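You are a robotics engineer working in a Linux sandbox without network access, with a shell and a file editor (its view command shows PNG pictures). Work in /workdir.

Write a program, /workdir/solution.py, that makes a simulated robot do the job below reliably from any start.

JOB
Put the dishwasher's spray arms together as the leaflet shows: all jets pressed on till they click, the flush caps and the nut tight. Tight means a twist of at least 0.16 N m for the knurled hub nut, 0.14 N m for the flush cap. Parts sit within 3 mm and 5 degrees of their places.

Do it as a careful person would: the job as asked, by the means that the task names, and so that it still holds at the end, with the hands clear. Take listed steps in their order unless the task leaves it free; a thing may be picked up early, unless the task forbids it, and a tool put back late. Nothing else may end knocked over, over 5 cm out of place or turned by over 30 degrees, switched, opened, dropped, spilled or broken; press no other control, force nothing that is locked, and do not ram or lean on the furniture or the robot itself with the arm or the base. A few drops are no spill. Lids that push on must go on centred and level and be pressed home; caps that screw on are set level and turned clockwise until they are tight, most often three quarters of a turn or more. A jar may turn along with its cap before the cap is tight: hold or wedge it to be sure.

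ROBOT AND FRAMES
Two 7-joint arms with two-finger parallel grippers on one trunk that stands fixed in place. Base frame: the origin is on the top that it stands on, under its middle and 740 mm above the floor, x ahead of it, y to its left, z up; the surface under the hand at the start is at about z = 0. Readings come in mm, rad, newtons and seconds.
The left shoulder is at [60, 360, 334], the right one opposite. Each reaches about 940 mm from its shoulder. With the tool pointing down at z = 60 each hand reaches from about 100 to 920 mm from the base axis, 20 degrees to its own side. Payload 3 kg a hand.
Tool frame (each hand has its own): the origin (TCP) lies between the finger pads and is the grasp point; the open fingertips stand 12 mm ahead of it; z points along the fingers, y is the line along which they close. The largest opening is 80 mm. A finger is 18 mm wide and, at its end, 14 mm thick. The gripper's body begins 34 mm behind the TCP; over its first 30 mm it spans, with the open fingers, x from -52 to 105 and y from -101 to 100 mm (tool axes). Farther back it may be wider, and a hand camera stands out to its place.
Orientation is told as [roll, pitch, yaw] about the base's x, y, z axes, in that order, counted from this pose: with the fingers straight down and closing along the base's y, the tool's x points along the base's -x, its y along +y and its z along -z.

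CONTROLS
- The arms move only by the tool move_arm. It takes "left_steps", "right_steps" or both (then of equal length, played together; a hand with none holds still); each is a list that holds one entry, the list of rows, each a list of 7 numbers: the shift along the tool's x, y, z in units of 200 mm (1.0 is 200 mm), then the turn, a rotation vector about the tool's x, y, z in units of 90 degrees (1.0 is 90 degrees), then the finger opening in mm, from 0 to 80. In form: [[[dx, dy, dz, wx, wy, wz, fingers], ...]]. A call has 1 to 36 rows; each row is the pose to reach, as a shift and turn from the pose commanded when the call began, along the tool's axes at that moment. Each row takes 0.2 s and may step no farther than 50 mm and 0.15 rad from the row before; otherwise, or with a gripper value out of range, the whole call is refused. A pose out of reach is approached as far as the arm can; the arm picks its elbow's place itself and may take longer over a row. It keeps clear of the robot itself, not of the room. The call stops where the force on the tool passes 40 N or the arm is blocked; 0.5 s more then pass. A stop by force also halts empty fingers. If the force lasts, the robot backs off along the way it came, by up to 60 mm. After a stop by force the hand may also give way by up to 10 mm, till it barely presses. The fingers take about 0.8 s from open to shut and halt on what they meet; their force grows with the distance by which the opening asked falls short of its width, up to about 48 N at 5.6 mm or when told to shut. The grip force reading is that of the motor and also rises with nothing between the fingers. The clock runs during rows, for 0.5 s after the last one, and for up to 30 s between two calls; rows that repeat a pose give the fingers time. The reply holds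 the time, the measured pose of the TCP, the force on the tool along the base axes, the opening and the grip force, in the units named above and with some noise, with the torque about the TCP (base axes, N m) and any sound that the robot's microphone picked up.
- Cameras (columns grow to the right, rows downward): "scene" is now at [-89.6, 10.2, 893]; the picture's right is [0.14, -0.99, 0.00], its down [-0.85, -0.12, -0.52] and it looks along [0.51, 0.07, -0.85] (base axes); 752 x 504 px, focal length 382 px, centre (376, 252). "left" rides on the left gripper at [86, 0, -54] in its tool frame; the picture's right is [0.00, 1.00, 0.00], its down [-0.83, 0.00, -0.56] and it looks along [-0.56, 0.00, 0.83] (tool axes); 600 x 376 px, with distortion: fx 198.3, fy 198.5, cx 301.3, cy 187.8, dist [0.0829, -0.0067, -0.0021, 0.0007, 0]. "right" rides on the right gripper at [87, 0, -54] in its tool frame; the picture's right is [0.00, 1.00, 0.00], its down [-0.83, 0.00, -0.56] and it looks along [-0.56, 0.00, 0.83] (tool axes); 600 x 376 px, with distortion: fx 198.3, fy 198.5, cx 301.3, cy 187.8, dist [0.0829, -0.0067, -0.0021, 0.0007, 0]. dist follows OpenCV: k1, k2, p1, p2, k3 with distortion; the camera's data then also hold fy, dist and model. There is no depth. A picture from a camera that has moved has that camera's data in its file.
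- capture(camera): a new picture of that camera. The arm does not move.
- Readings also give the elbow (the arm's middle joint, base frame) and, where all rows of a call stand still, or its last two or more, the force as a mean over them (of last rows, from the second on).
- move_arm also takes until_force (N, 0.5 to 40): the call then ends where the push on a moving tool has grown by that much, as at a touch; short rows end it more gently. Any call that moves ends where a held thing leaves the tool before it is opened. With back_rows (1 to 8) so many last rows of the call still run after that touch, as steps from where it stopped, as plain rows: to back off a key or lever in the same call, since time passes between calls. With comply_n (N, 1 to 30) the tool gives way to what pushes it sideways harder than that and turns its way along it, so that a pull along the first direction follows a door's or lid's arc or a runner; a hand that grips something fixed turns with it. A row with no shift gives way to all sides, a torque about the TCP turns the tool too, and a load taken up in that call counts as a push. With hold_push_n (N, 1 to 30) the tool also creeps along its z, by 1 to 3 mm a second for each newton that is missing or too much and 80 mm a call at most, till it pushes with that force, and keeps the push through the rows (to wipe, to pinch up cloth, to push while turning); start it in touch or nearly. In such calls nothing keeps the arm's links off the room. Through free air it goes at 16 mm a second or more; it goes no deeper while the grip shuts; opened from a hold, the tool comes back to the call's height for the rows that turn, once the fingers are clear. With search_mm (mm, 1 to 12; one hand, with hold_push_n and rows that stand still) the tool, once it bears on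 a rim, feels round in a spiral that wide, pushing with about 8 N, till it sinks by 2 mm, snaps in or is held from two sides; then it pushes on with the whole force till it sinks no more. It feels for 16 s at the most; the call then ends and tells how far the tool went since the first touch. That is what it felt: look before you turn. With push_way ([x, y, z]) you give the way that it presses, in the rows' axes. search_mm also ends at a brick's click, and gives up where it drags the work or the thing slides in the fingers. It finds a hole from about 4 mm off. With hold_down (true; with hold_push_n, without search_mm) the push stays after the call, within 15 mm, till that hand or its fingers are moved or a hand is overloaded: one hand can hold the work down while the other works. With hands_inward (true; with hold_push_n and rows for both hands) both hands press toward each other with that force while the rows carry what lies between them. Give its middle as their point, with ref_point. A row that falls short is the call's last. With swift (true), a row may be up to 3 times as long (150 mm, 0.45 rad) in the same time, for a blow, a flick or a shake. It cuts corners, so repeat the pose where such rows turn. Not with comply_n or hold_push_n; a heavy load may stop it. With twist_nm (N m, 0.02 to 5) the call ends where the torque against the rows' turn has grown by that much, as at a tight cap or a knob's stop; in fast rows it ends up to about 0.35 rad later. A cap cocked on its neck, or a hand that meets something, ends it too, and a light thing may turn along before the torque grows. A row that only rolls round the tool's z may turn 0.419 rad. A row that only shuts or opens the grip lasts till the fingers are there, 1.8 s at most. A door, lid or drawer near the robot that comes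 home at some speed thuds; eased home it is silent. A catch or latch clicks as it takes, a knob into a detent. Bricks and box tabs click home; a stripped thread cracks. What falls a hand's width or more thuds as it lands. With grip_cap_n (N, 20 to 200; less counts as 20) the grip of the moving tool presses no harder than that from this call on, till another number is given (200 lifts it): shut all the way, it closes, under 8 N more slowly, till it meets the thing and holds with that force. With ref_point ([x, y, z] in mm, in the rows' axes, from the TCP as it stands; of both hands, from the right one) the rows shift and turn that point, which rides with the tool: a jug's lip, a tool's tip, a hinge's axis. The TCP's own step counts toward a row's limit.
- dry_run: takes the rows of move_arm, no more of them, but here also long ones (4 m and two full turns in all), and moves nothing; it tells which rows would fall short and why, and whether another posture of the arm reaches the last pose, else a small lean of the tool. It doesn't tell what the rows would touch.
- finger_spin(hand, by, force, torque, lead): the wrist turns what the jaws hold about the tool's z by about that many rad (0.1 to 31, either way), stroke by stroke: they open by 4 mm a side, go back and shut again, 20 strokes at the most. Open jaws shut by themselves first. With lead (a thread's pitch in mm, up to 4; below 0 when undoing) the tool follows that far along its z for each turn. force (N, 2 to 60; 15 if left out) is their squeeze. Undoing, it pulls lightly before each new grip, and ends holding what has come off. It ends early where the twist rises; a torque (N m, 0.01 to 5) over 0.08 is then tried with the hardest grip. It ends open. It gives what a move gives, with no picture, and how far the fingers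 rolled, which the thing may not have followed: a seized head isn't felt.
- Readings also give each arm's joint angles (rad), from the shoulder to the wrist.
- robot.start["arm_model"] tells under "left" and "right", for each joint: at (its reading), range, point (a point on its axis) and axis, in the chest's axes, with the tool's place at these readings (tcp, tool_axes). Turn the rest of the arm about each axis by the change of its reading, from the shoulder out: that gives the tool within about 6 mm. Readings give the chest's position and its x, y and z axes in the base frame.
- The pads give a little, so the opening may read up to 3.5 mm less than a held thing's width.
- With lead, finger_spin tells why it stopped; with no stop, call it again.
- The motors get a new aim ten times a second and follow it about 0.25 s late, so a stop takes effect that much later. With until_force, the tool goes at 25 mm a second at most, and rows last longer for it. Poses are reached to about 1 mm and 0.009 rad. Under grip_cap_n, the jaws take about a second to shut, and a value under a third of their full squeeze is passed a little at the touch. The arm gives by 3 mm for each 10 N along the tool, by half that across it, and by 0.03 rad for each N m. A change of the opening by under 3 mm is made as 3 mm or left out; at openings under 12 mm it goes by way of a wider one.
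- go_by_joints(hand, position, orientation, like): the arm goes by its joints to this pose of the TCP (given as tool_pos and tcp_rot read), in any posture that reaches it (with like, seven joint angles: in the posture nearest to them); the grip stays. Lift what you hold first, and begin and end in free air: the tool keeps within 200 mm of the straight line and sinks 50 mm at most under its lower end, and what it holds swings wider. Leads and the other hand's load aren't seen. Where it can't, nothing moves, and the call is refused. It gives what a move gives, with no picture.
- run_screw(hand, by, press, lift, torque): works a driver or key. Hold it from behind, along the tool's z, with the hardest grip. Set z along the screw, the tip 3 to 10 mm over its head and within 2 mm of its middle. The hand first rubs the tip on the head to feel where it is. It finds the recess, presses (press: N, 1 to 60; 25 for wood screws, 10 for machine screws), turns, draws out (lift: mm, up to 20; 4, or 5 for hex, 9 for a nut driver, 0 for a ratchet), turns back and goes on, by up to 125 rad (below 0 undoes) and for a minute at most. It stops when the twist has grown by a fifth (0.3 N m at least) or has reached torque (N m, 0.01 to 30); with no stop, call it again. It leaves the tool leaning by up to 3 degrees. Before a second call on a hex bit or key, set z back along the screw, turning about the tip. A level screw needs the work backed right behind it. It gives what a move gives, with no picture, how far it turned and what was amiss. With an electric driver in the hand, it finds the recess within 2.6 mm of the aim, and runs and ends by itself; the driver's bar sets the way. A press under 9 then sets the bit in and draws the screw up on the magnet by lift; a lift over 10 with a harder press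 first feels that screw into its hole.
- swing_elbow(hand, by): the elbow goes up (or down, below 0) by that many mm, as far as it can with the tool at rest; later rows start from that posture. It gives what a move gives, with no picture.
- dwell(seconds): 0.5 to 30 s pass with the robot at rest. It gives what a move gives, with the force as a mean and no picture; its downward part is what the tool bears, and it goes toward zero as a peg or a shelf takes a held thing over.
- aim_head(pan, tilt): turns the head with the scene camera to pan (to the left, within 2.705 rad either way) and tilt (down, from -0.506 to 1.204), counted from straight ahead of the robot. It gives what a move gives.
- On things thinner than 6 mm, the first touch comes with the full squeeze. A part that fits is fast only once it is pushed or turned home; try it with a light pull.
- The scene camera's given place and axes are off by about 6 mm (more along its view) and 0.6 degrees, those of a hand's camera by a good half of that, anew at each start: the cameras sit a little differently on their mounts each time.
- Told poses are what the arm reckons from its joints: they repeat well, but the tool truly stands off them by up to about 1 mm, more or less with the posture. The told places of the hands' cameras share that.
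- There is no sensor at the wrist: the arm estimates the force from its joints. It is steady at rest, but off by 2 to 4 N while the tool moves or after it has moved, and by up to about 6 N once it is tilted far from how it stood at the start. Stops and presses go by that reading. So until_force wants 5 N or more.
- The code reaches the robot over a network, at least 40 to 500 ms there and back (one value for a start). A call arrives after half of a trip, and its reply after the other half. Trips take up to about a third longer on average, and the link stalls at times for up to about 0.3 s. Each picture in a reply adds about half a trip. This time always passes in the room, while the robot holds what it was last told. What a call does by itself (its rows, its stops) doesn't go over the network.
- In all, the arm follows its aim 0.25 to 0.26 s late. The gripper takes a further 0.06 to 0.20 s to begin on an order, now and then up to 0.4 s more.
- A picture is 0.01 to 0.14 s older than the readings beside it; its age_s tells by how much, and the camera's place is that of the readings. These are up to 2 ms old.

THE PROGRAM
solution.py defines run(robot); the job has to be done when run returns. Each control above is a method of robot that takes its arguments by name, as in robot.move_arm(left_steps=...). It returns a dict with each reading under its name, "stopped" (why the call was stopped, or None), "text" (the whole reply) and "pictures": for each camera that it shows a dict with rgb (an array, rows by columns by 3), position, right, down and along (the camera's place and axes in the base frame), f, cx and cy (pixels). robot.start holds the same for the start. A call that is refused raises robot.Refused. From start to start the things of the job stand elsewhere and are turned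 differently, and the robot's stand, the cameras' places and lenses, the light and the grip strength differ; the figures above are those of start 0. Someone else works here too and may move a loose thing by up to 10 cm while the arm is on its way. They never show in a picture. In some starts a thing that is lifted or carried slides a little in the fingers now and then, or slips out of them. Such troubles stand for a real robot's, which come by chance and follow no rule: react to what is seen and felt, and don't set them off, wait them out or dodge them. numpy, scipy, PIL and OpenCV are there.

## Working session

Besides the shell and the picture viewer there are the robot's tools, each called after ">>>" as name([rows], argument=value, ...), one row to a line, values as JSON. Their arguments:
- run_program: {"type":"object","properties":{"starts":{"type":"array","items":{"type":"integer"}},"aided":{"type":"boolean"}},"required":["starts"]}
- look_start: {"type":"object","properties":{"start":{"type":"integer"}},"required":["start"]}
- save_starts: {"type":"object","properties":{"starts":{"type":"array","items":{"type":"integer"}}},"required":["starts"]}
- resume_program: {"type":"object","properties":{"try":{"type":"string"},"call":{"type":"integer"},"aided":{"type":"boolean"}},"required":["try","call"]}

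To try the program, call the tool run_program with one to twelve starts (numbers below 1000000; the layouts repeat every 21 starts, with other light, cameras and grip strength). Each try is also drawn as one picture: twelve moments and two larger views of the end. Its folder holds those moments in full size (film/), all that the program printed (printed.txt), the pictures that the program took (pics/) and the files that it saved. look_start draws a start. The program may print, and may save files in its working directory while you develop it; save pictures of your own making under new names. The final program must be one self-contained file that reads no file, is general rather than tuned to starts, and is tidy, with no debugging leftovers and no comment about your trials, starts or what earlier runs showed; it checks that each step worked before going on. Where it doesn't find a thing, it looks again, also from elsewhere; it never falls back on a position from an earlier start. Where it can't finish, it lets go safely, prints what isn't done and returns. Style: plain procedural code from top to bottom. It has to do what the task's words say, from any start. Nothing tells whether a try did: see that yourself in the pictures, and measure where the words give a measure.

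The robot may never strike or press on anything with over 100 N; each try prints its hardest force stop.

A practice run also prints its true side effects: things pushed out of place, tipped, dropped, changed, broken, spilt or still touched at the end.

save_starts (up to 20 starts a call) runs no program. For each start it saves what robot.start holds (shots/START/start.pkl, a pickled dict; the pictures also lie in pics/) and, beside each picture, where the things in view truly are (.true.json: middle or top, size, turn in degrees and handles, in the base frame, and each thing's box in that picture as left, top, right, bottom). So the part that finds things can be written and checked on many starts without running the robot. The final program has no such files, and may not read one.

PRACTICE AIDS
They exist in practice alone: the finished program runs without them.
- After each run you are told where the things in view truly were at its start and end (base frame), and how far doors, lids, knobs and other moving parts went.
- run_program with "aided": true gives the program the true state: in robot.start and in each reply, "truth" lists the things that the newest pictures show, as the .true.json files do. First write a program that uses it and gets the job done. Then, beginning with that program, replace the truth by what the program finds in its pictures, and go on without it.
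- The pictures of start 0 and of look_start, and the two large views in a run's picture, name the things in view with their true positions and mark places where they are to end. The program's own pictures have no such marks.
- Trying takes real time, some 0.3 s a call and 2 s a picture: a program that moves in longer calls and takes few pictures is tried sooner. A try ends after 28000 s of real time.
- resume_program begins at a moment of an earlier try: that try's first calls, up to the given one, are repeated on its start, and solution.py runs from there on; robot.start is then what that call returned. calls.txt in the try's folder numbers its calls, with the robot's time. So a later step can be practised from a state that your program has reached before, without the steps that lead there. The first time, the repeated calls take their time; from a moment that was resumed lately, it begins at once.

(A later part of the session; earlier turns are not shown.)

```bash
cd /workdir && grep -v "^right\|^chest\|^head\|^left_t\|^left_w\|^left_g" runs/015_start8/printed.txt | cut -c1-700; echo; sed -n 101,123p runs/014_start0/printed.txt | cut -c1-250
```

```text
left [ 438.4 -107.4  110.5] [ 0.  0. -0.] [-1.215, -0.979, 1.988, 1.946, 1.093, 1.025, 0.246] [32.9, 70.0, 483.1] | None
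left [323.5 361.8 130.3] [ 0. -0. -0.] [-0.951, -1.047, 1.396, 3.035, 1.342, 1.068, -0.833] [-29.1, 96.1, 505.1] | None
t: 177.3
left_joint angles: [-0.951, -1.047, 1.396, 3.035, 1.342, 1.068, -0.833]
left_elbow: [-29.1, 96.1, 505.1]
left hand out of reach, approached as far as the arm can: row 12 (row 12: the arm would meet the robot's body; short by 20.0 mm and 0.0 rad)
left joints allow a turn about the tool's z of: [2.793, 0.0]
{'stopped': None, 'text': "left hand would fall short: row 1 (row 1: the arm would meet the robot's body; short by 20.0 mm and 0.0 rad; another posture of the arm reaches the last pose)", 'left hand would fall short': "row 1 (row 1: the arm would meet the robot's body; short by 20.0 mm and 0.0 rad; another posture of the arm reaches the last pose)", 'truth': [{'name': 'wash arm', 'centre': [441.0, -37.0, 34.0], 'size': [456.0, 84.0, 68.0], 'yaw': -93.0, 'tilt': 0, 'foot_top_z': [0.0, 68.0]}, {'name': 'hub seal', 'centre': [338.0, -418.0, 14.0], 'size': [35.0, 35.0, 4.0], 'yaw': -88.0, 'tilt': 0, 'foot_top_z': [12.0, 16.0]}, {'name': 'rinse arm', 'centre': [447.0, -337.0, 15.0], 'size': [40.0
left [323.5 361.8 130.2] [ 0. -0.  0.] [-0.951, -1.045, 1.396, 3.035, 1.34, 1.066, -0.833] [-29.1, 96.1, 505.1] | None
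t: 178.5
left_joint angles: [-0.951, -1.045, 1.396, 3.035, 1.34, 1.066, -0.833]
left_elbow: [-29.1, 96.1, 505.1]
left hand out of reach, approached as far as the arm can: row 1
left [323.5 361.8 130.2] [ 0. -0.  0.] [-0.951, -1.045, 1.396, 3.035, 1.34, 1.066, -0.833] [-29.1, 96.1, 505.1] | None
t: 179.4
left_joint angles: [-0.951, -1.045, 1.396, 3.035, 1.34, 1.066, -0.833]
left_elbow: [-29.1, 96.1, 505.1]
left hand out of reach, approached as far as the arm can: row 1 (row 1: the arm would meet the robot's body; short by 20.0 mm and 0.0 rad)
left joints allow a turn about the tool's z of: [2.793, 0.0]
left [329.9 381.3 200.8] [-0. -0. -0.] [-0.73, -0.916, 0.853, 3.033, 0.799, 0.988, -0.635] [-60.9, 169.1, 569.0] | None
t: 181.2
left_joint angles: [-0.73, -0.916, 0.853, 3.033, 0.799, 0.988, -0.635]
left_elbow: [-60.9, 169.1, 569.0]
left [324.7 380.5 171.4] [-0. -0.  0.] [-0.934, -1.098, 1.185, 3.033, 1.138, 1.14, -0.827] [-37.1, 99.9, 506.0] | None
left [324.8 380.7 171.5] [ 0. -0.  0.] [-0.935, -1.096, 1.183, 3.033, 1.138, 1.14, -0.827] [-37.1, 99.9, 506.0] | None
left [324.8 380.7 171.5] [ 0. -0.  0.] [-0.935, -1.098, 1.183, 3.033, 1.138, 1.14, -0.827] [-37.1, 99.9, 506.0] | None
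left [324.8 380.7 171.5] [ 0. -0.  0.] [-0.935, -1.098, 1.183, 3.033, 1.138, 1.14, -0.827] [-37.1, 99.9, 506.0] | None
left [324.8 380.7 171.5] [ 0. -0.  0.] [-0.935, -1.098, 1.183, 3.033, 1.138, 1.14, -0.827] [-37.1, 99.9, 506.0] | None

[  248.6 #154] ===== press on the blue jet at 112 mm (cpu 9)
[  256.3 #162] triangulate blue jet (({..},[483.75 167.05   4.     0.  ]),({..},[483.32 173.53   4.     0.  ])) -> ([479.24 177.76  20.14],0.12) 
[  259.6 #166] triangulate blue jet (({..},[349.09 369.05   4.     0.  ]),({..},[348.85 368.11   4.     0.  ])) -> ([349.58 367.81   1.39],0.10) 
[  259.6 #166] triangulate blue jet (({..},[349.09 369.05   4.     0.  ]),({..},[348.85 368.11   4.     0.  ])) -> ([349.58 367.81   1.39],0.10) 
[  261.1 #168] triangulate blue jet (({..},[349.09 369.05   4.     0.  ]),({..},[348.85 368.11   4.     0.  ]),({..},[348.85 367.43   1.3 -> ([349.79 367.46   0.18],0.18) 
[  261.1 #168] look_closer  left blue jet (({..},[349.09 369.05   4.     0.  ]),({..},[348.85 368.11   4.     0.  ]),({..},[348.85 367.43 -> [349.78 367.44   0.  ] 
[  261.1 #168] clutter {..} [349.78 344.94   7.  ] (10,7) -> 0.050009422 
[  261.1 #168] clutter {..} [349.78 389.94   7.  ] (10,7) -> 0.12158614 
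[  264.1 #170] lower  left [349.78 367.44  37.  ] [0. 0. 0.] -> 33.15 p=[349.1 367.6  70.1] F=[-0.7, -0.1, 1.0] Tz=0.09 w=27.8 gf=0.0
press on the blue jet at 112 mm: something is in the way over the blue jet
[  268.3 #175] triangulate blue jet (({..},[347.51 367.52   4.     0.  ]),({..},[347.89 365.56   4.     0.  ])) -> ([350.65 367.52  -1.54],0.15) 
[  268.3 #175] triangulate blue jet (({..},[347.51 367.52   4.     0.  ]),({..},[347.89 365.56   4.     0.  ])) -> ([350.65 367.52  -1.54],0.15) 
[  269.4 #177] triangulate blue jet (({..},[347.51 367.52   4.     0.  ]),({..},[347.89 365.56   4.     0.  ]),({..},[350.94 367.51  -1.5 -> ([350.59 367.49  -1.23],0.22) 
[  269.4 #177] look_closer  left blue jet (({..},[347.51 367.52   4.     0.  ]),({..},[347.89 365.56   4.     0.  ]),({..},[350.94 367.51 -> [349.91 367.51   0.  ] 
[  269.4 #177] clutter {..} [349.91 345.01   7.  ] (10,7) -> 0.05453942 
[  269.4 #177] clutter {..} [349.91 390.01   7.  ] (10,7) -> 0.11720043 
[  272.9 #178] lower  left [349.91 367.51  37.  ] [0. 0. 0.] -> -0.15 p=[350.5 367.4  36.8] F=[-0.6, 1.4, 0.1] Tz=0.08 w=27.8 gf=0.1
[  275.9 #183] triangulate blue jet (({..},[347.51 367.52   4.     0.  ]),({..},[347.89 365.56   4.     0.  ]),({..},[350.94 367.51  -1.5 -> ([349.61 367.43   0.62],0.51) 
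[  275.9 #183] look_closer  left blue jet (({..},[347.51 367.52   4.     0.  ]),({..},[347.89 365.56   4.     0.  ]),({..},[350.94 367.51 -> [349.91 367.51   0.  ] 
[  277.6 #184] lower  left [349.91 367.51  24.2 ] [0. 0. 0.] -> -0.35 p=[350.  367.3  23.8] F=[-1.3, 0.3, 0.4] Tz=0.11 w=27.8 gf=0.0
[  278.5 #185] fingers  left 0 -> None p=[349.9 367.3  23.8] F=[-1.3, 0.3, 0.4] Tz=0.11 w=18.8 gf=48.0
press on the blue jet at 112 mm: the left hand did not get to [350. 367. 110.]: out of reach
while clearing the hands: the left hand did not get to [350. 368. 110.]: out of reach
```

```bash
cd /workdir && sed -n 1,100p runs/014_start0/printed.txt | grep -v "triangulate\|clutter" | cut -c1-330
```

```text
[    0.0 #0] ===== calibrate the right camera (cpu 1)
[    4.9 #5] locate_arm  right -110 -> ({..},{..}) arm=[483.8 116.2] 91.9
[   22.1 #19] solve_mount (({..},(((-154,27.50,2.80),[489.33 -36.1   27.5 ]),((-112,27.50,2.80),[487.92   4.49  27.5 ]),((-70,27.50,2.80 -> ([ -3.38   0.4   -6.08 -10.7   -1.06   4.58],[481.79 113.23   1.61],-0.46,0.50) 
[   22.1 #19] solve_mount (({..},(((-154,27.50,2.80),[487.82 -40.56  27.5 ]),((-112,27.50,2.80),[486.14   1.26  27.5 ]),((-70,27.50,2.80 -> ([-0.01  0.01  0.   -0.07 -0.04  0.08],[481.78 113.23   1.61],-0.45,0.51) 
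[   22.1 #19] ===== calibrate the left camera (cpu 3)
[   28.3 #22] locate_arm  left 110 -> ({..},{..}) arm=[481.5 112.8] 92.6
[   45.6 #36] solve_mount (({..},(((-112,27.50,2.80),[485.62   7.89  27.5 ]),((-70,27.50,2.80),[483.9   48.22  27.5 ]),((70,27.50,2.80), -> ([ 0.41 -0.42 -6.82  4.92 -3.9  -2.27],[481.81 112.3    1.61],-0.65,0.28) 
[   45.6 #36] solve_mount (({..},(((-112,27.50,2.80),[485.91   1.42  27.5 ]),((-70,27.50,2.80),[484.25  42.95  27.5 ]),((70,27.50,2.80), -> ([ 0.   -0.   -0.    0.02  0.02 -0.01],[481.81 112.3    1.61],-0.65,0.28) 
[   45.6 #36] ===== press on the blue jet at -154 mm (cpu 5)
[   52.1 #42] look_closer  left blue jet (({..},[395.35 523.73   4.     0.  ]),({..},[395.5  523.69   4.     0.  ]),({..},[395.95 523.33 -> [395.87 523.33   4.  ] 
[   55.1 #43] lower  left [395.87 523.33  41.  ] [0. 0. 0.] -> -0.05 p=[396.1 523.1  40.9] F=[-1.3, -0.6, -0.5] Tz=0.1 w=29.2 gf=0.0
[   55.1 #44] look_closer  left blue jet (({..},[395.35 523.73   4.     0.  ]),({..},[395.5  523.69   4.     0.  ]),({..},[395.95 523.33 -> [395.87 523.33   4.  ] 
[   57.2 #45] lower  left [395.87 523.33  20.5 ] [0. 0. 0.] -> -0.15 p=[396.4 522.9  20.3] F=[-1.9, 0.1, 0.0] Tz=0.03 w=29.2 gf=0.2
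[   58.1 #46] fingers  left 0 -> None p=[396.4 523.   20.2] F=[-1.6, -0.2, 0.4] Tz=0.06 w=19.8 gf=47.5
[   62.8 #49] HELD blue wash jet true-assumed [ 0.3  0.1 -0.3] tilt 0
[   62.8 #49] locate_arm  left -154 -> ({..},{-154: '[488.2  -41.48  27.5 ]', -112: '[486.48   0.57  27.5 ]', -70: '[484.76  42.7   27.5 ]', -208: '[490.47 -95.45  28.5 ]'}) arm=[481.9 112.5] 92.4
[   62.8 #49] check_load {..} left -> [ 1.31 -1.01] 
[   66.5 #50] lower  left [488.73 -41.48  46.25] [0. 0. 0.] -> 0.40 p=[489.5 -41.3  46.6] F=[-1.4, -0.7, 0.4] Tz=0.04 w=19.8 gf=48.0
[   70.9 #54] lower  left [488.73 -41.48  37.25] [0. 0. 0.] -> 4.30 p=[489.  -41.4  41.5] F=[-0.6, -0.6, 0.4] Tz=0.03 w=19.8 gf=47.7
[   88.1 #55] EVENT {'text': ".707]\nright_elbow: [-23.0, -520.2, 607.0]\nleft joints allow a turn about the tool's z of: [5.061, -1.92]\nthe left tool went since the first touch: [2.4, 1.1, -4.3]\nchest position: [0.1, -0.1, 334.0]\nchest axes: [[1.0, 0.0, 0.0002], [0.0, 1.0, 0. [491.4, -40.3, 36.6] [-1.5, 5.0, 9.9] 19.8
[   88.8 #56] lower  left [491.4  -40.3   37.25] [0. 0. 0.] -> 0.00 p=[491.3 -40.7  37.2] F=[-0.7, 4.7, 9.7] Tz=-0.05 w=19.8 gf=47.9
[   93.5 #62] EVENT {'heard': 'snap'} [491.9, -41.3, 34.1] [-6.0, 10.3, 30.0] 19.6
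[   94.3 #63] press  left {'left': '1.00'} -> True p=[490.  -41.4  34.4] F=[2.2, 1.0, 2.6] Tz=0.0 w=19.6 gf=48.3
[   95.2 #64] fingers  left 27.60 -> None p=[489.2 -42.4  33.1] F=[-0.4, 0.0, -0.2] Tz=-0.06 w=27.6 gf=0.1
[   96.2 #66] locate_arm  left -154 -> ({..},{-154: '[488.79 -42.59  37.  ]', -112: '[486.59  -0.67  27.5 ]', -70: '[484.69  41.29  27.5 ]', -208: '[490.97 -96.38  28.5 ]'}) arm=[481.5 111.3] 92.6
[   96.2 #66] ===== press on the blue jet at -112 mm (cpu 6)
[  103.9 #72] look_closer  left blue jet (({..},[453.02 525.34   4.     0.  ]),({..},[453.35 525.71   4.     0.  ]),({..},[452.6  525.26 -> [453.32 525.26   4.  ] 
[  107.1 #73] lower  left [453.32 525.26  41.  ] [0. 0. 0.] -> 0.35 p=[453.7 525.9  41.3] F=[-1.6, 0.4, 1.1] Tz=0.1 w=27.6 gf=0.1
[  110.2 #78] look_closer  left blue jet (({..},[453.02 525.34   4.     0.  ]),({..},[453.35 525.71   4.     0.  ]),({..},[452.6  525.26 -> [453.32 525.26   4.  ] 
[  112.2 #79] lower  left [453.32 525.26  20.5 ] [0. 0. 0.] -> 0.15 p=[453.4 525.5  20.6] F=[-0.9, 0.9, -0.1] Tz=0.04 w=27.6 gf=0.2
[  113.2 #80] fingers  left 0 -> None p=[453.4 525.5  20.7] F=[-0.9, 0.9, 0.0] Tz=0.04 w=19.8 gf=48.0
[  117.5 #83] HELD blue wash jet true-assumed [ 0.6 -0.2 -0.4] tilt 1
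[  117.5 #83] locate_arm  left -112 -> ({..},{..}) arm=[481.8 111.4] 92.7
[  117.5 #83] check_load {..} left -> [ 0.44 -1.03] 
[  121.5 #84] lower  left [487.05  -0.36  46.75] [0. 0. 0.] -> -0.80 p=[487.    0.   45.9] F=[-0.5, -0.2, 0.6] Tz=0.06 w=19.8 gf=47.8
[  127.5 #90] lower  left [487.05  -0.36  37.75] [0. 0. 0.] -> 4.30 p=[487.1  -0.1  42. ] F=[-0.9, 0.4, -0.6] Tz=0.02 w=19.8 gf=47.7
[  144.7 #91] EVENT {'text': "5]\nright_elbow: [-22.9, -519.0, 607.0]\nleft joints allow a turn about the tool's z of: [5.061, -2.094]\nthe left tool went since the first touch: [-2.1, -2.9, -3.9]\nchest position: [0.1, -0.1, 334.0]\nchest axes: [[1.0, 0.0, 0.0001], [0.0, 1.0, 0. [485.3, -2.9, 37.1] [2.7, 1.6, 8.9] 19.8
[  145.4 #92] lower  left [485.3   -2.9   37.75] [0. 0. 0.] -> 0.00 p=[485.3  -2.8  37.7] F=[2.1, 2.0, 8.7] Tz=-0.02 w=19.8 gf=48.2
[  147.0 #94] EVENT {'heard': 'snap'} [485.2, -2.9, 36.1] [-1.6, 3.6, 19.2] 19.8
[  147.7 #95] press  left {'left': '1.00'} -> True p=[484.9  -2.9  36.7] F=[1.7, 0.3, 7.5] Tz=0.02 w=19.8 gf=47.9
[  149.1 #96] fingers  left 27.80 -> None p=[484.7  -2.9  36.6] F=[-0.9, 0.3, 1.2] Tz=0.03 w=27.8 gf=0.0
[  150.8 #99] locate_arm  left -112 -> ({..},{..}) arm=[481.4 108.2] 92.0
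[  150.8 #99] ===== press on the blue jet at -70 mm (cpu 7)
[  158.3 #106] look_closer  left blue jet (({..},[501.9  447.99   4.     0.  ]),({..},[501.85 448.14   4.     0.  ]),({..},[501.54 448.32 -> [501.83 448.32   4.  ] 
[  162.3 #107] lower  left [501.83 448.32  41.  ] [0. 0. 0.] -> -0.15 p=[502.9 447.3  40.8] F=[-0.7, -1.1, -0.2] Tz=0.05 w=27.8 gf=0.0
[  163.8 #110] look_closer  left blue jet (({..},[501.9  447.99   4.     0.  ]),({..},[501.85 448.14   4.     0.  ]),({..},[501.54 448.32 -> [501.83 448.32   4.  ] 
[  165.8 #111] lower  left [501.83 448.32  20.5 ] [0. 0. 0.] -> 0.65 p=[502.  448.   21.1] F=[-0.5, 0.0, 1.1] Tz=0.15 w=27.8 gf=0.0
[  166.8 #112] fingers  left 0 -> None p=[502.  448.1  21.2] F=[-0.7, -0.3, 0.8] Tz=0.12 w=19.6 gf=47.8
[  170.7 #115] HELD blue wash jet true-assumed [-0.2 -0.5  0.5] tilt 1
[  170.7 #115] locate_arm  left -70 -> ({..},{..}) arm=[480.8 108.3] 92.0
[  170.7 #115] check_load {..} left -> [ 1.23 -1.19] 
[  174.7 #116] lower  left [483.27  38.29  47.25] [0. 0. 0.] -> 0.40 p=[483.3  38.4  47.6] F=[-1.2, -0.6, 0.8] Tz=0.07 w=19.6 gf=48.2
[  177.5 #118] lower  left [483.27  38.29  38.25] [0. 0. 0.] -> 4.30 p=[483.2  38.4  42.5] F=[-0.4, 0.3, 0.0] Tz=0.11 w=19.6 gf=47.9
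[  194.4 #119] EVENT {'text': "98]\nright_elbow: [-30.0, -519.9, 604.1]\nleft joints allow a turn about the tool's z of: [5.061, -2.094]\nthe left tool went since the first touch: [2.7, -1.6, -4.1]\nchest position: [0.1, -0.1, 334.0]\nchest axes: [[1.0, 0.0, 0.0001], [0.0, 1.0, 0. [486.1, 36.7, 38.0] [-0.6, 3.3, 7.6] 19.6
[  195.2 #120] lower  left [486.1   36.7   38.25] [0. 0. 0.] -> 0.30 p=[486.1  36.7  38.5] F=[0.2, 4.3, 8.5] Tz=-0.02 w=19.6 gf=48.1
[  196.7 #122] EVENT {'heard': 'snap'} [486.1, 37.0, 36.5] [-4.8, 7.0, 20.7] 19.6
[  197.5 #123] press  left {'left': '1.00'} -> True p=[485.9  36.7  37.1] F=[-0.4, 4.9, 7.8] Tz=-0.02 w=19.6 gf=48.5
[  198.8 #124] fingers  left 27.60 -> None p=[485.8  36.8  37. ] F=[-1.9, 0.5, -0.4] Tz=-0.01 w=27.6 gf=0.1
[  200.6 #127] locate_arm  left -70 -> ({..},{..}) arm=[482.3 107. ] 92.4
[  200.6 #127] ===== press on the blue jet at 70 mm (cpu 8)
[  207.2 #133] look_closer  left blue jet (({..},[516.51 371.31   4.     0.  ]),({..},[516.17 370.19   4.     0.  ]),({..},[518.71 369.82 -> [519.07 369.82   0.  ] 
[  210.5 #134] lower  left [519.07 369.82  37.  ] [0. 0. 0.] -> 0.45 p=[519.2 369.8  37.4] F=[-0.8, 0.3, -0.4] Tz=0.03 w=27.6 gf=0.2
[  210.5 #135] look_closer  left blue jet (({..},[516.51 371.31   4.     0.  ]),({..},[516.17 370.19   4.     0.  ]),({..},[518.71 369.82 -> [519.07 369.82   0.  ] 
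[  212.6 #136] lower  left [519.07 369.82  16.5 ] [0. 0. 0.] -> 0.05 p=[519.7 369.9  16.5] F=[0.1, 0.7, -0.1] Tz=0.03 w=27.6 gf=0.1
[  213.6 #137] fingers  left 0 -> None p=[519.6 369.9  16.5] F=[-0.3, 0.3, 0.3] Tz=0.07 w=19.8 gf=48.4
[  216.4 #140] HELD blue wash jet true-assumed [0.3 0.6 0.3] tilt 0
[  216.4 #140] locate_arm  left 70 -> ({..},{..}) arm=[482.6 106.5] 92.5
[  216.4 #140] check_load {..} left -> [ 0.76 -0.71] 
[  220.5 #141] lower  left [479.95 176.67  46.55] [0. 0. 0.] -> -0.50 p=[480.8 177.7  46. ] F=[-1.7, -0.4, -0.5] Tz=0.07 w=19.8 gf=48.0
[  224.8 #145] lower  left [479.95 176.67  37.55] [0. 0. 0.] -> 4.30 p=[480.2 176.7  41.8] F=[-0.1, 0.4, 0.2] Tz=0.09 w=19.8 gf=48.2
[  242.3 #146] EVENT {'text': "ght_elbow: [-30.0, -519.9, 603.9]\nleft joints allow a turn about the tool's z of: [4.887, -2.443]\nthe left tool went since the first touch: [-0.2, 2.9, 0.0]\nchest position: [0.1, -0.1, 334.0]\nchest axes: [[1.0, 0.0, 0.0001], [0.0, 1.0, 0.0001], [ [480.2, 179.7, 37.1] [-2.6, -0.9, 8.3] 19.8
[  243.1 #147] lower  left [480.2  179.7   37.55] [0. 0. 0.] -> 0.20 p=[480.2 179.7  37.7] F=[-2.8, -0.6, 8.6] Tz=0.0 w=19.8 gf=47.9
[  244.8 #149] EVENT {'heard': 'snap'} [479.9, 179.8, 36.1] [-7.7, -2.1, 20.2] 19.8
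[  245.5 #150] press  left {'left': '1.00'} -> True p=[480.2 180.1  36.7] F=[-2.8, -1.4, 5.7] Tz=-0.02 w=19.8 gf=47.7
[  246.9 #151] fingers  left 27.80 -> None p=[480.1 180.1  36.6] F=[-0.9, 0.6, -0.1] Tz=0.05 w=27.8 gf=0.0
[  248.6 #154] locate_arm  left 70 -> ({..},{..}) arm=[483.4 108.2] 93.3
```

```bash
cd /workdir && for s in 0 1 2 3 8 15; do echo "== $s"; grep -h "solve_mount" runs/014_start$s/printed.txt | sed 's/.*->//' | cut -c1-150;  grep -h "HELD\|check_load\|search_mm\|sank\|spiral" runs/014_start$s/printed.txt | cut -c1-150 | awk '{$1=$1};1' | uniq | head -60; done
```

```text
== 0
 ([ -3.38   0.4   -6.08 -10.7   -1.06   4.58],[481.79 113.23   1.61],-0.46,0.50) 
 ([-0.01  0.01  0.   -0.07 -0.04  0.08],[481.78 113.23   1.61],-0.45,0.51) 
 ([ 0.41 -0.42 -6.82  4.92 -3.9  -2.27],[481.81 112.3    1.61],-0.65,0.28) 
 ([ 0.   -0.   -0.    0.02  0.02 -0.01],[481.81 112.3    1.61],-0.65,0.28) 
[ 62.8 #49] HELD blue wash jet true-assumed [ 0.3 0.1 -0.3] tilt 0
[ 62.8 #49] check_load {..} left -> [ 1.31 -1.01]
[ 117.5 #83] HELD blue wash jet true-assumed [ 0.6 -0.2 -0.4] tilt 1
[ 117.5 #83] check_load {..} left -> [ 0.44 -1.03]
[ 170.7 #115] HELD blue wash jet true-assumed [-0.2 -0.5 0.5] tilt 1
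[ 170.7 #115] check_load {..} left -> [ 1.23 -1.19]
[ 216.4 #140] HELD blue wash jet true-assumed [0.3 0.6 0.3] tilt 0
[ 216.4 #140] check_load {..} left -> [ 0.76 -0.71]
== 1
 ([-2.54 -1.15 -2.27  3.9  -4.41  0.86],[451.69  33.26   1.56],-0.38,0.28) 
 ([ 0.   -0.   -0.    0.    0.03 -0.01],[451.69  33.25   1.56],-0.39,0.28) 
 ([-2.65 -0.11  6.83 -0.51 -2.79  1.8 ],[451.97  33.32   1.56],-0.71,0.28) 
 ([ 0.    0.   -0.01 -0.    0.02 -0.02],[451.97  33.32   1.56],-0.70,0.29) 
[ 80.4 #52] HELD blue wash jet true-assumed [ 0.2 0.3 -0.9] tilt 0
[ 80.4 #52] check_load {..} left -> [-0.25 0.69]
[ 120.9 #78] HELD blue wash jet true-assumed [-0.6 -0.9 0.6] tilt 0
[ 120.9 #78] check_load {..} left -> [0.7 0.03]
[ 154.5 #102] HELD blue wash jet true-assumed [0.7 0.4 0.6] tilt 0
[ 154.5 #102] check_load {..} left -> [1.94 0.71]
[ 193.2 #129] HELD blue wash jet true-assumed [0.7 0.3 0. ] tilt 1
[ 193.2 #129] check_load {..} left -> [0.46 0.64]
[ 245.3 #171] HELD blue wash jet true-assumed [0.4 0.1 0.1] tilt 1
[ 245.3 #171] check_load {..} left -> [1.12 0.25]
[ 280.7 #199] HELD blue wash jet true-assumed [ 0.1 -0.6 0.2] tilt 0
[ 280.7 #199] check_load {..} left -> [0.3 0.47]
[ 317.6 #228] HELD flush cap true-assumed [-1.4 1.5 0.6] tilt 0
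[ 317.6 #228] check_load {..} right -> [0.74 1.79]
[ 478.6 #327] HELD flush cap true-assumed [ 0.9 -0.8 0.4] tilt 0
[ 478.6 #327] check_load {..} left -> [0.32 0.26]
[ 620.0 #420] HELD hub seal true-assumed [-0.9 1.2 -0.1] tilt 0
[ 620.0 #420] check_load {..} right -> [0.85 1.63]
[ 633.9 #426] EVENT {'stopped': 'stopped in row 2 (right hand): it sank and bears again, or is held from two sides; the commanded pose is now the mea
[ 667.6 #449] HELD rinse arm true-assumed [-1.1 0.2 -0.9] tilt 1
[ 667.6 #449] check_load {..} right -> [0.31 0.52]
[ 702.3 #471] HELD bearing washer true-assumed [-0.9 0.8 0.7] tilt 1
[ 702.3 #471] check_load {..} right -> [1.89 0.97]
[ 737.6 #495] HELD knurled hub nut true-assumed [0. 0.6 0.1] tilt 0
[ 737.6 #495] check_load {..} right -> [1.29 0.95]
== 2
 ([-0.78 -1.43  1.94 -1.86 -1.42  1.52],[438.5   17.35   1.58],0.86,0.27) 
 ([ 0.   -0.   -0.    0.01  0.02 -0.03],[438.51  17.35   1.58],0.86,0.27) 
 ([2.39 1.5  0.17 3.67 6.9  0.53],[436.59  17.19   1.58],-1.13,0.23) 
 ([ 0.    0.01 -0.   -0.07 -0.01  0.04],[436.6   17.2    1.58],-1.13,0.23) 
[ 69.8 #50] HELD blue wash jet true-assumed [0.8 0.1 0.3] tilt 0
[ 69.8 #50] check_load {..} left -> [0.61 1.01]
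[ 112.0 #89] HELD blue wash jet true-assumed [ 0.4 -0.4 -0.3] tilt 0
[ 112.0 #89] check_load {..} left -> [0.62 1.17]
[ 146.2 #117] HELD blue wash jet true-assumed [ 0.3 -0.1 -0.2] tilt 0
[ 146.2 #117] check_load {..} left -> [0.74 1.37]
[ 184.4 #149] HELD blue wash jet true-assumed [ 0.5 0. -0. ] tilt 0
[ 184.4 #149] check_load {..} left -> [1.31 1.35]
[ 225.5 #187] HELD blue wash jet true-assumed [ 1. 0.3 -0. ] tilt 0
[ 225.5 #187] check_load {..} left -> [0.74 1.27]
[ 257.7 #217] HELD blue wash jet true-assumed [1.1 0.5 0.3] tilt 0
[ 257.7 #217] check_load {..} left -> [1.37 1.16]
[ 298.2 #252] HELD flush cap true-assumed [-1.1 -0.2 -0.4] tilt 0
[ 298.2 #252] check_load {..} right -> [0.03 0.65]
[ 449.9 #356] HELD flush cap true-assumed [0.9 0.3 0.1] tilt 0
[ 449.9 #356] check_load {..} left -> [0.78 1.13]
[ 956.7 #745] HELD hub seal true-assumed [-1. -0.6 -0.1] tilt 0
[ 956.7 #745] check_load {..} right -> [-1.12 1.33]
[ 970.8 #753] EVENT {'stopped': 'stopped in row 2 (right hand): it sank and bears again, or is held from two sides; the commanded pose is now the mea
[ 998.3 #776] HELD rinse arm true-assumed [-0.9 0.1 -1. ] tilt 1
[ 998.3 #776] check_load {..} right -> [0.26 1.46]
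[ 1034.5 #803] HELD bearing washer true-assumed [-0.9 -0.4 0.5] tilt 0
[ 1034.5 #803] check_load {..} right -> [1.38 0.82]
[ 1067.0 #830] HELD knurled hub nut true-assumed [-0.2 -0.1 -0.3] tilt 0
[ 1067.0 #830] check_load {..} right -> [1.39 0.78]
[ 1077.8 #838] EVENT {'stopped': 'stopped in row 2 (right hand): it sank and bears again, or is held from two sides; the commanded pose is now the mea
== 3
 ([ 1.79 -3.97 -1.54 -4.8   0.87 -6.49],[485.37 133.86   1.53],0.73,0.21) 
 ([-0.    0.   -0.   -0.01 -0.   -0.  ],[485.37 133.86   1.53],0.73,0.21) 
 ([ 2.23  0.14 -0.21 -4.27 -4.77  1.67],[484.43 133.92   1.54],-0.58,0.17) 
 ([ 0.   -0.    0.    0.01  0.01 -0.  ],[484.43 133.92   1.54],-0.59,0.17) 
[ 64.6 #49] HELD blue wash jet true-assumed [ 0.3 -0.3 -0.4] tilt 0
[ 64.6 #49] check_load {..} left -> [0.8 0.62]
[ 98.8 #78] HELD blue wash jet true-assumed [ 0.6 -0.8 -0.4] tilt 0
[ 98.8 #78] check_load {..} left -> [0.29 0.7 ]
[ 139.8 #113] HELD blue wash jet true-assumed [-0.6 -0.4 -0.5] tilt 0
[ 139.8 #113] check_load {..} left -> [-0.29 0.86]
[ 174.9 #146] HELD blue wash jet true-assumed [ 0. -0.9 -0.8] tilt 0
[ 174.9 #146] check_load {..} left -> [-0.41 0.43]
[ 203.6 #173] HELD blue wash jet true-assumed [ 0.2 -0.9 0.1] tilt 2
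[ 203.6 #173] check_load {..} left -> [0.88 0.92]
[ 233.2 #200] HELD blue wash jet true-assumed [ 1.2 -0.5 -0.5] tilt 0
[ 233.2 #200] check_load {..} left -> [0.49 0.77]
[ 267.8 #230] HELD flush cap true-assumed [-0.2 0.2 0.1] tilt 0
[ 267.8 #230] check_load {..} right -> [-0.04 1.12]
[ 408.6 #328] HELD flush cap true-assumed [ 0.7 -0.2 0.5] tilt 0
[ 408.6 #328] check_load {..} left -> [-0.01 0.3 ]
[ 538.9 #427] HELD hub seal true-assumed [-0.5 -0.1 -0.4] tilt 0
[ 538.9 #427] check_load {..} right -> [0.02 1.63]
[ 550.1 #433] EVENT {'stopped': 'stopped in row 2 (right hand): it sank and bears again, or is held from two sides; the commanded pose is now the mea
[ 577.4 #454] HELD rinse arm true-assumed [ 0.4 0.6 -0.9] tilt 0
[ 577.4 #454] check_load {..} right -> [0.31 1.03]
[ 587.8 #461] EVENT {'stopped': 'stopped in row 2 (right hand): it sank and bears again, or is held from two sides; the commanded pose is now the mea
[ 630.6 #497] HELD bearing washer true-assumed [-0.3 0.6 -0.1] tilt 0
[ 630.6 #497] check_load {..} right -> [1.61 1.35]
[ 661.3 #522] HELD knurled hub nut true-assumed [ 0.8 0.5 -0.5] tilt 1
[ 661.3 #522] check_load {..} right -> [2.46 1.25]
[ 669.1 #526] EVENT {'stopped': 'stopped in row 2 (right hand): it sank and bears again, or is held from two sides; the commanded pose is now the mea
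== 8
 ([ 2.24  2.38  5.95  0.18 -3.51 -0.57],[442.14 -39.49   1.52],0.96,0.20) 
 ([ 0.   -0.02  0.02  0.14 -0.06  0.04],[442.16 -39.48   1.52],0.96,0.20) 
 ([  2.56   1.66 -14.25   3.07   1.57  -2.68],[442.19 -38.15   1.52],-0.97,0.17) 
 ([-0.01 -0.    0.    0.01 -0.03  0.02],[442.19 -38.15   1.52],-0.97,0.17) 
[ 73.5 #47] HELD blue wash jet true-assumed [-0.5 -0.8 0.2] tilt 0
[ 73.5 #47] check_load {..} left -> [1.61 0.12]
[ 114.1 #77] HELD blue wash jet true-assumed [-1.8 -0.4 -0.5] tilt 0
[ 114.1 #77] check_load {..} left -> [0.4 0.08]
[ 152.2 #105] HELD blue wash jet true-assumed [-1.3 0.2 0.1] tilt 0
[ 152.2 #105] check_load {..} left -> [0.87 0.55]
== 15
 ([ 1.64 -3.06 -4.47 -5.42  6.02  3.56],[446.15  18.46   1.48],-0.06,0.47) 
 ([ 0.02  0.68 -0.08 -3.95  0.14  0.1 ],[446.05  18.44   1.48],-0.04,0.36) 
 ([ 1.08 -3.28 -3.61  4.67  1.89 -0.4 ],[446.59  17.73   1.48],-1.14,0.14) 
 ([ 0.   -0.    0.    0.02  0.02  0.01],[446.59  17.73   1.48],-1.14,0.14) 
[ 77.7 #49] HELD blue wash jet true-assumed [ 0.4 -0.4 0.6] tilt 0
[ 77.7 #49] check_load {..} left -> [1.09 1.02]
[ 117.9 #78] HELD blue wash jet true-assumed [0.5 0. 0.2] tilt 0
[ 117.9 #78] check_load {..} left -> [1.46 0.62]
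[ 158.0 #108] HELD blue wash jet true-assumed [ 0.8 -0.4 0.2] tilt 0
[ 158.0 #108] check_load {..} left -> [2.01 0.81]
[ 192.4 #134] HELD blue wash jet true-assumed [ 0.5 -0.1 -0.6] tilt 1
[ 192.4 #134] check_load {..} left -> [-0.46 0.84]
```

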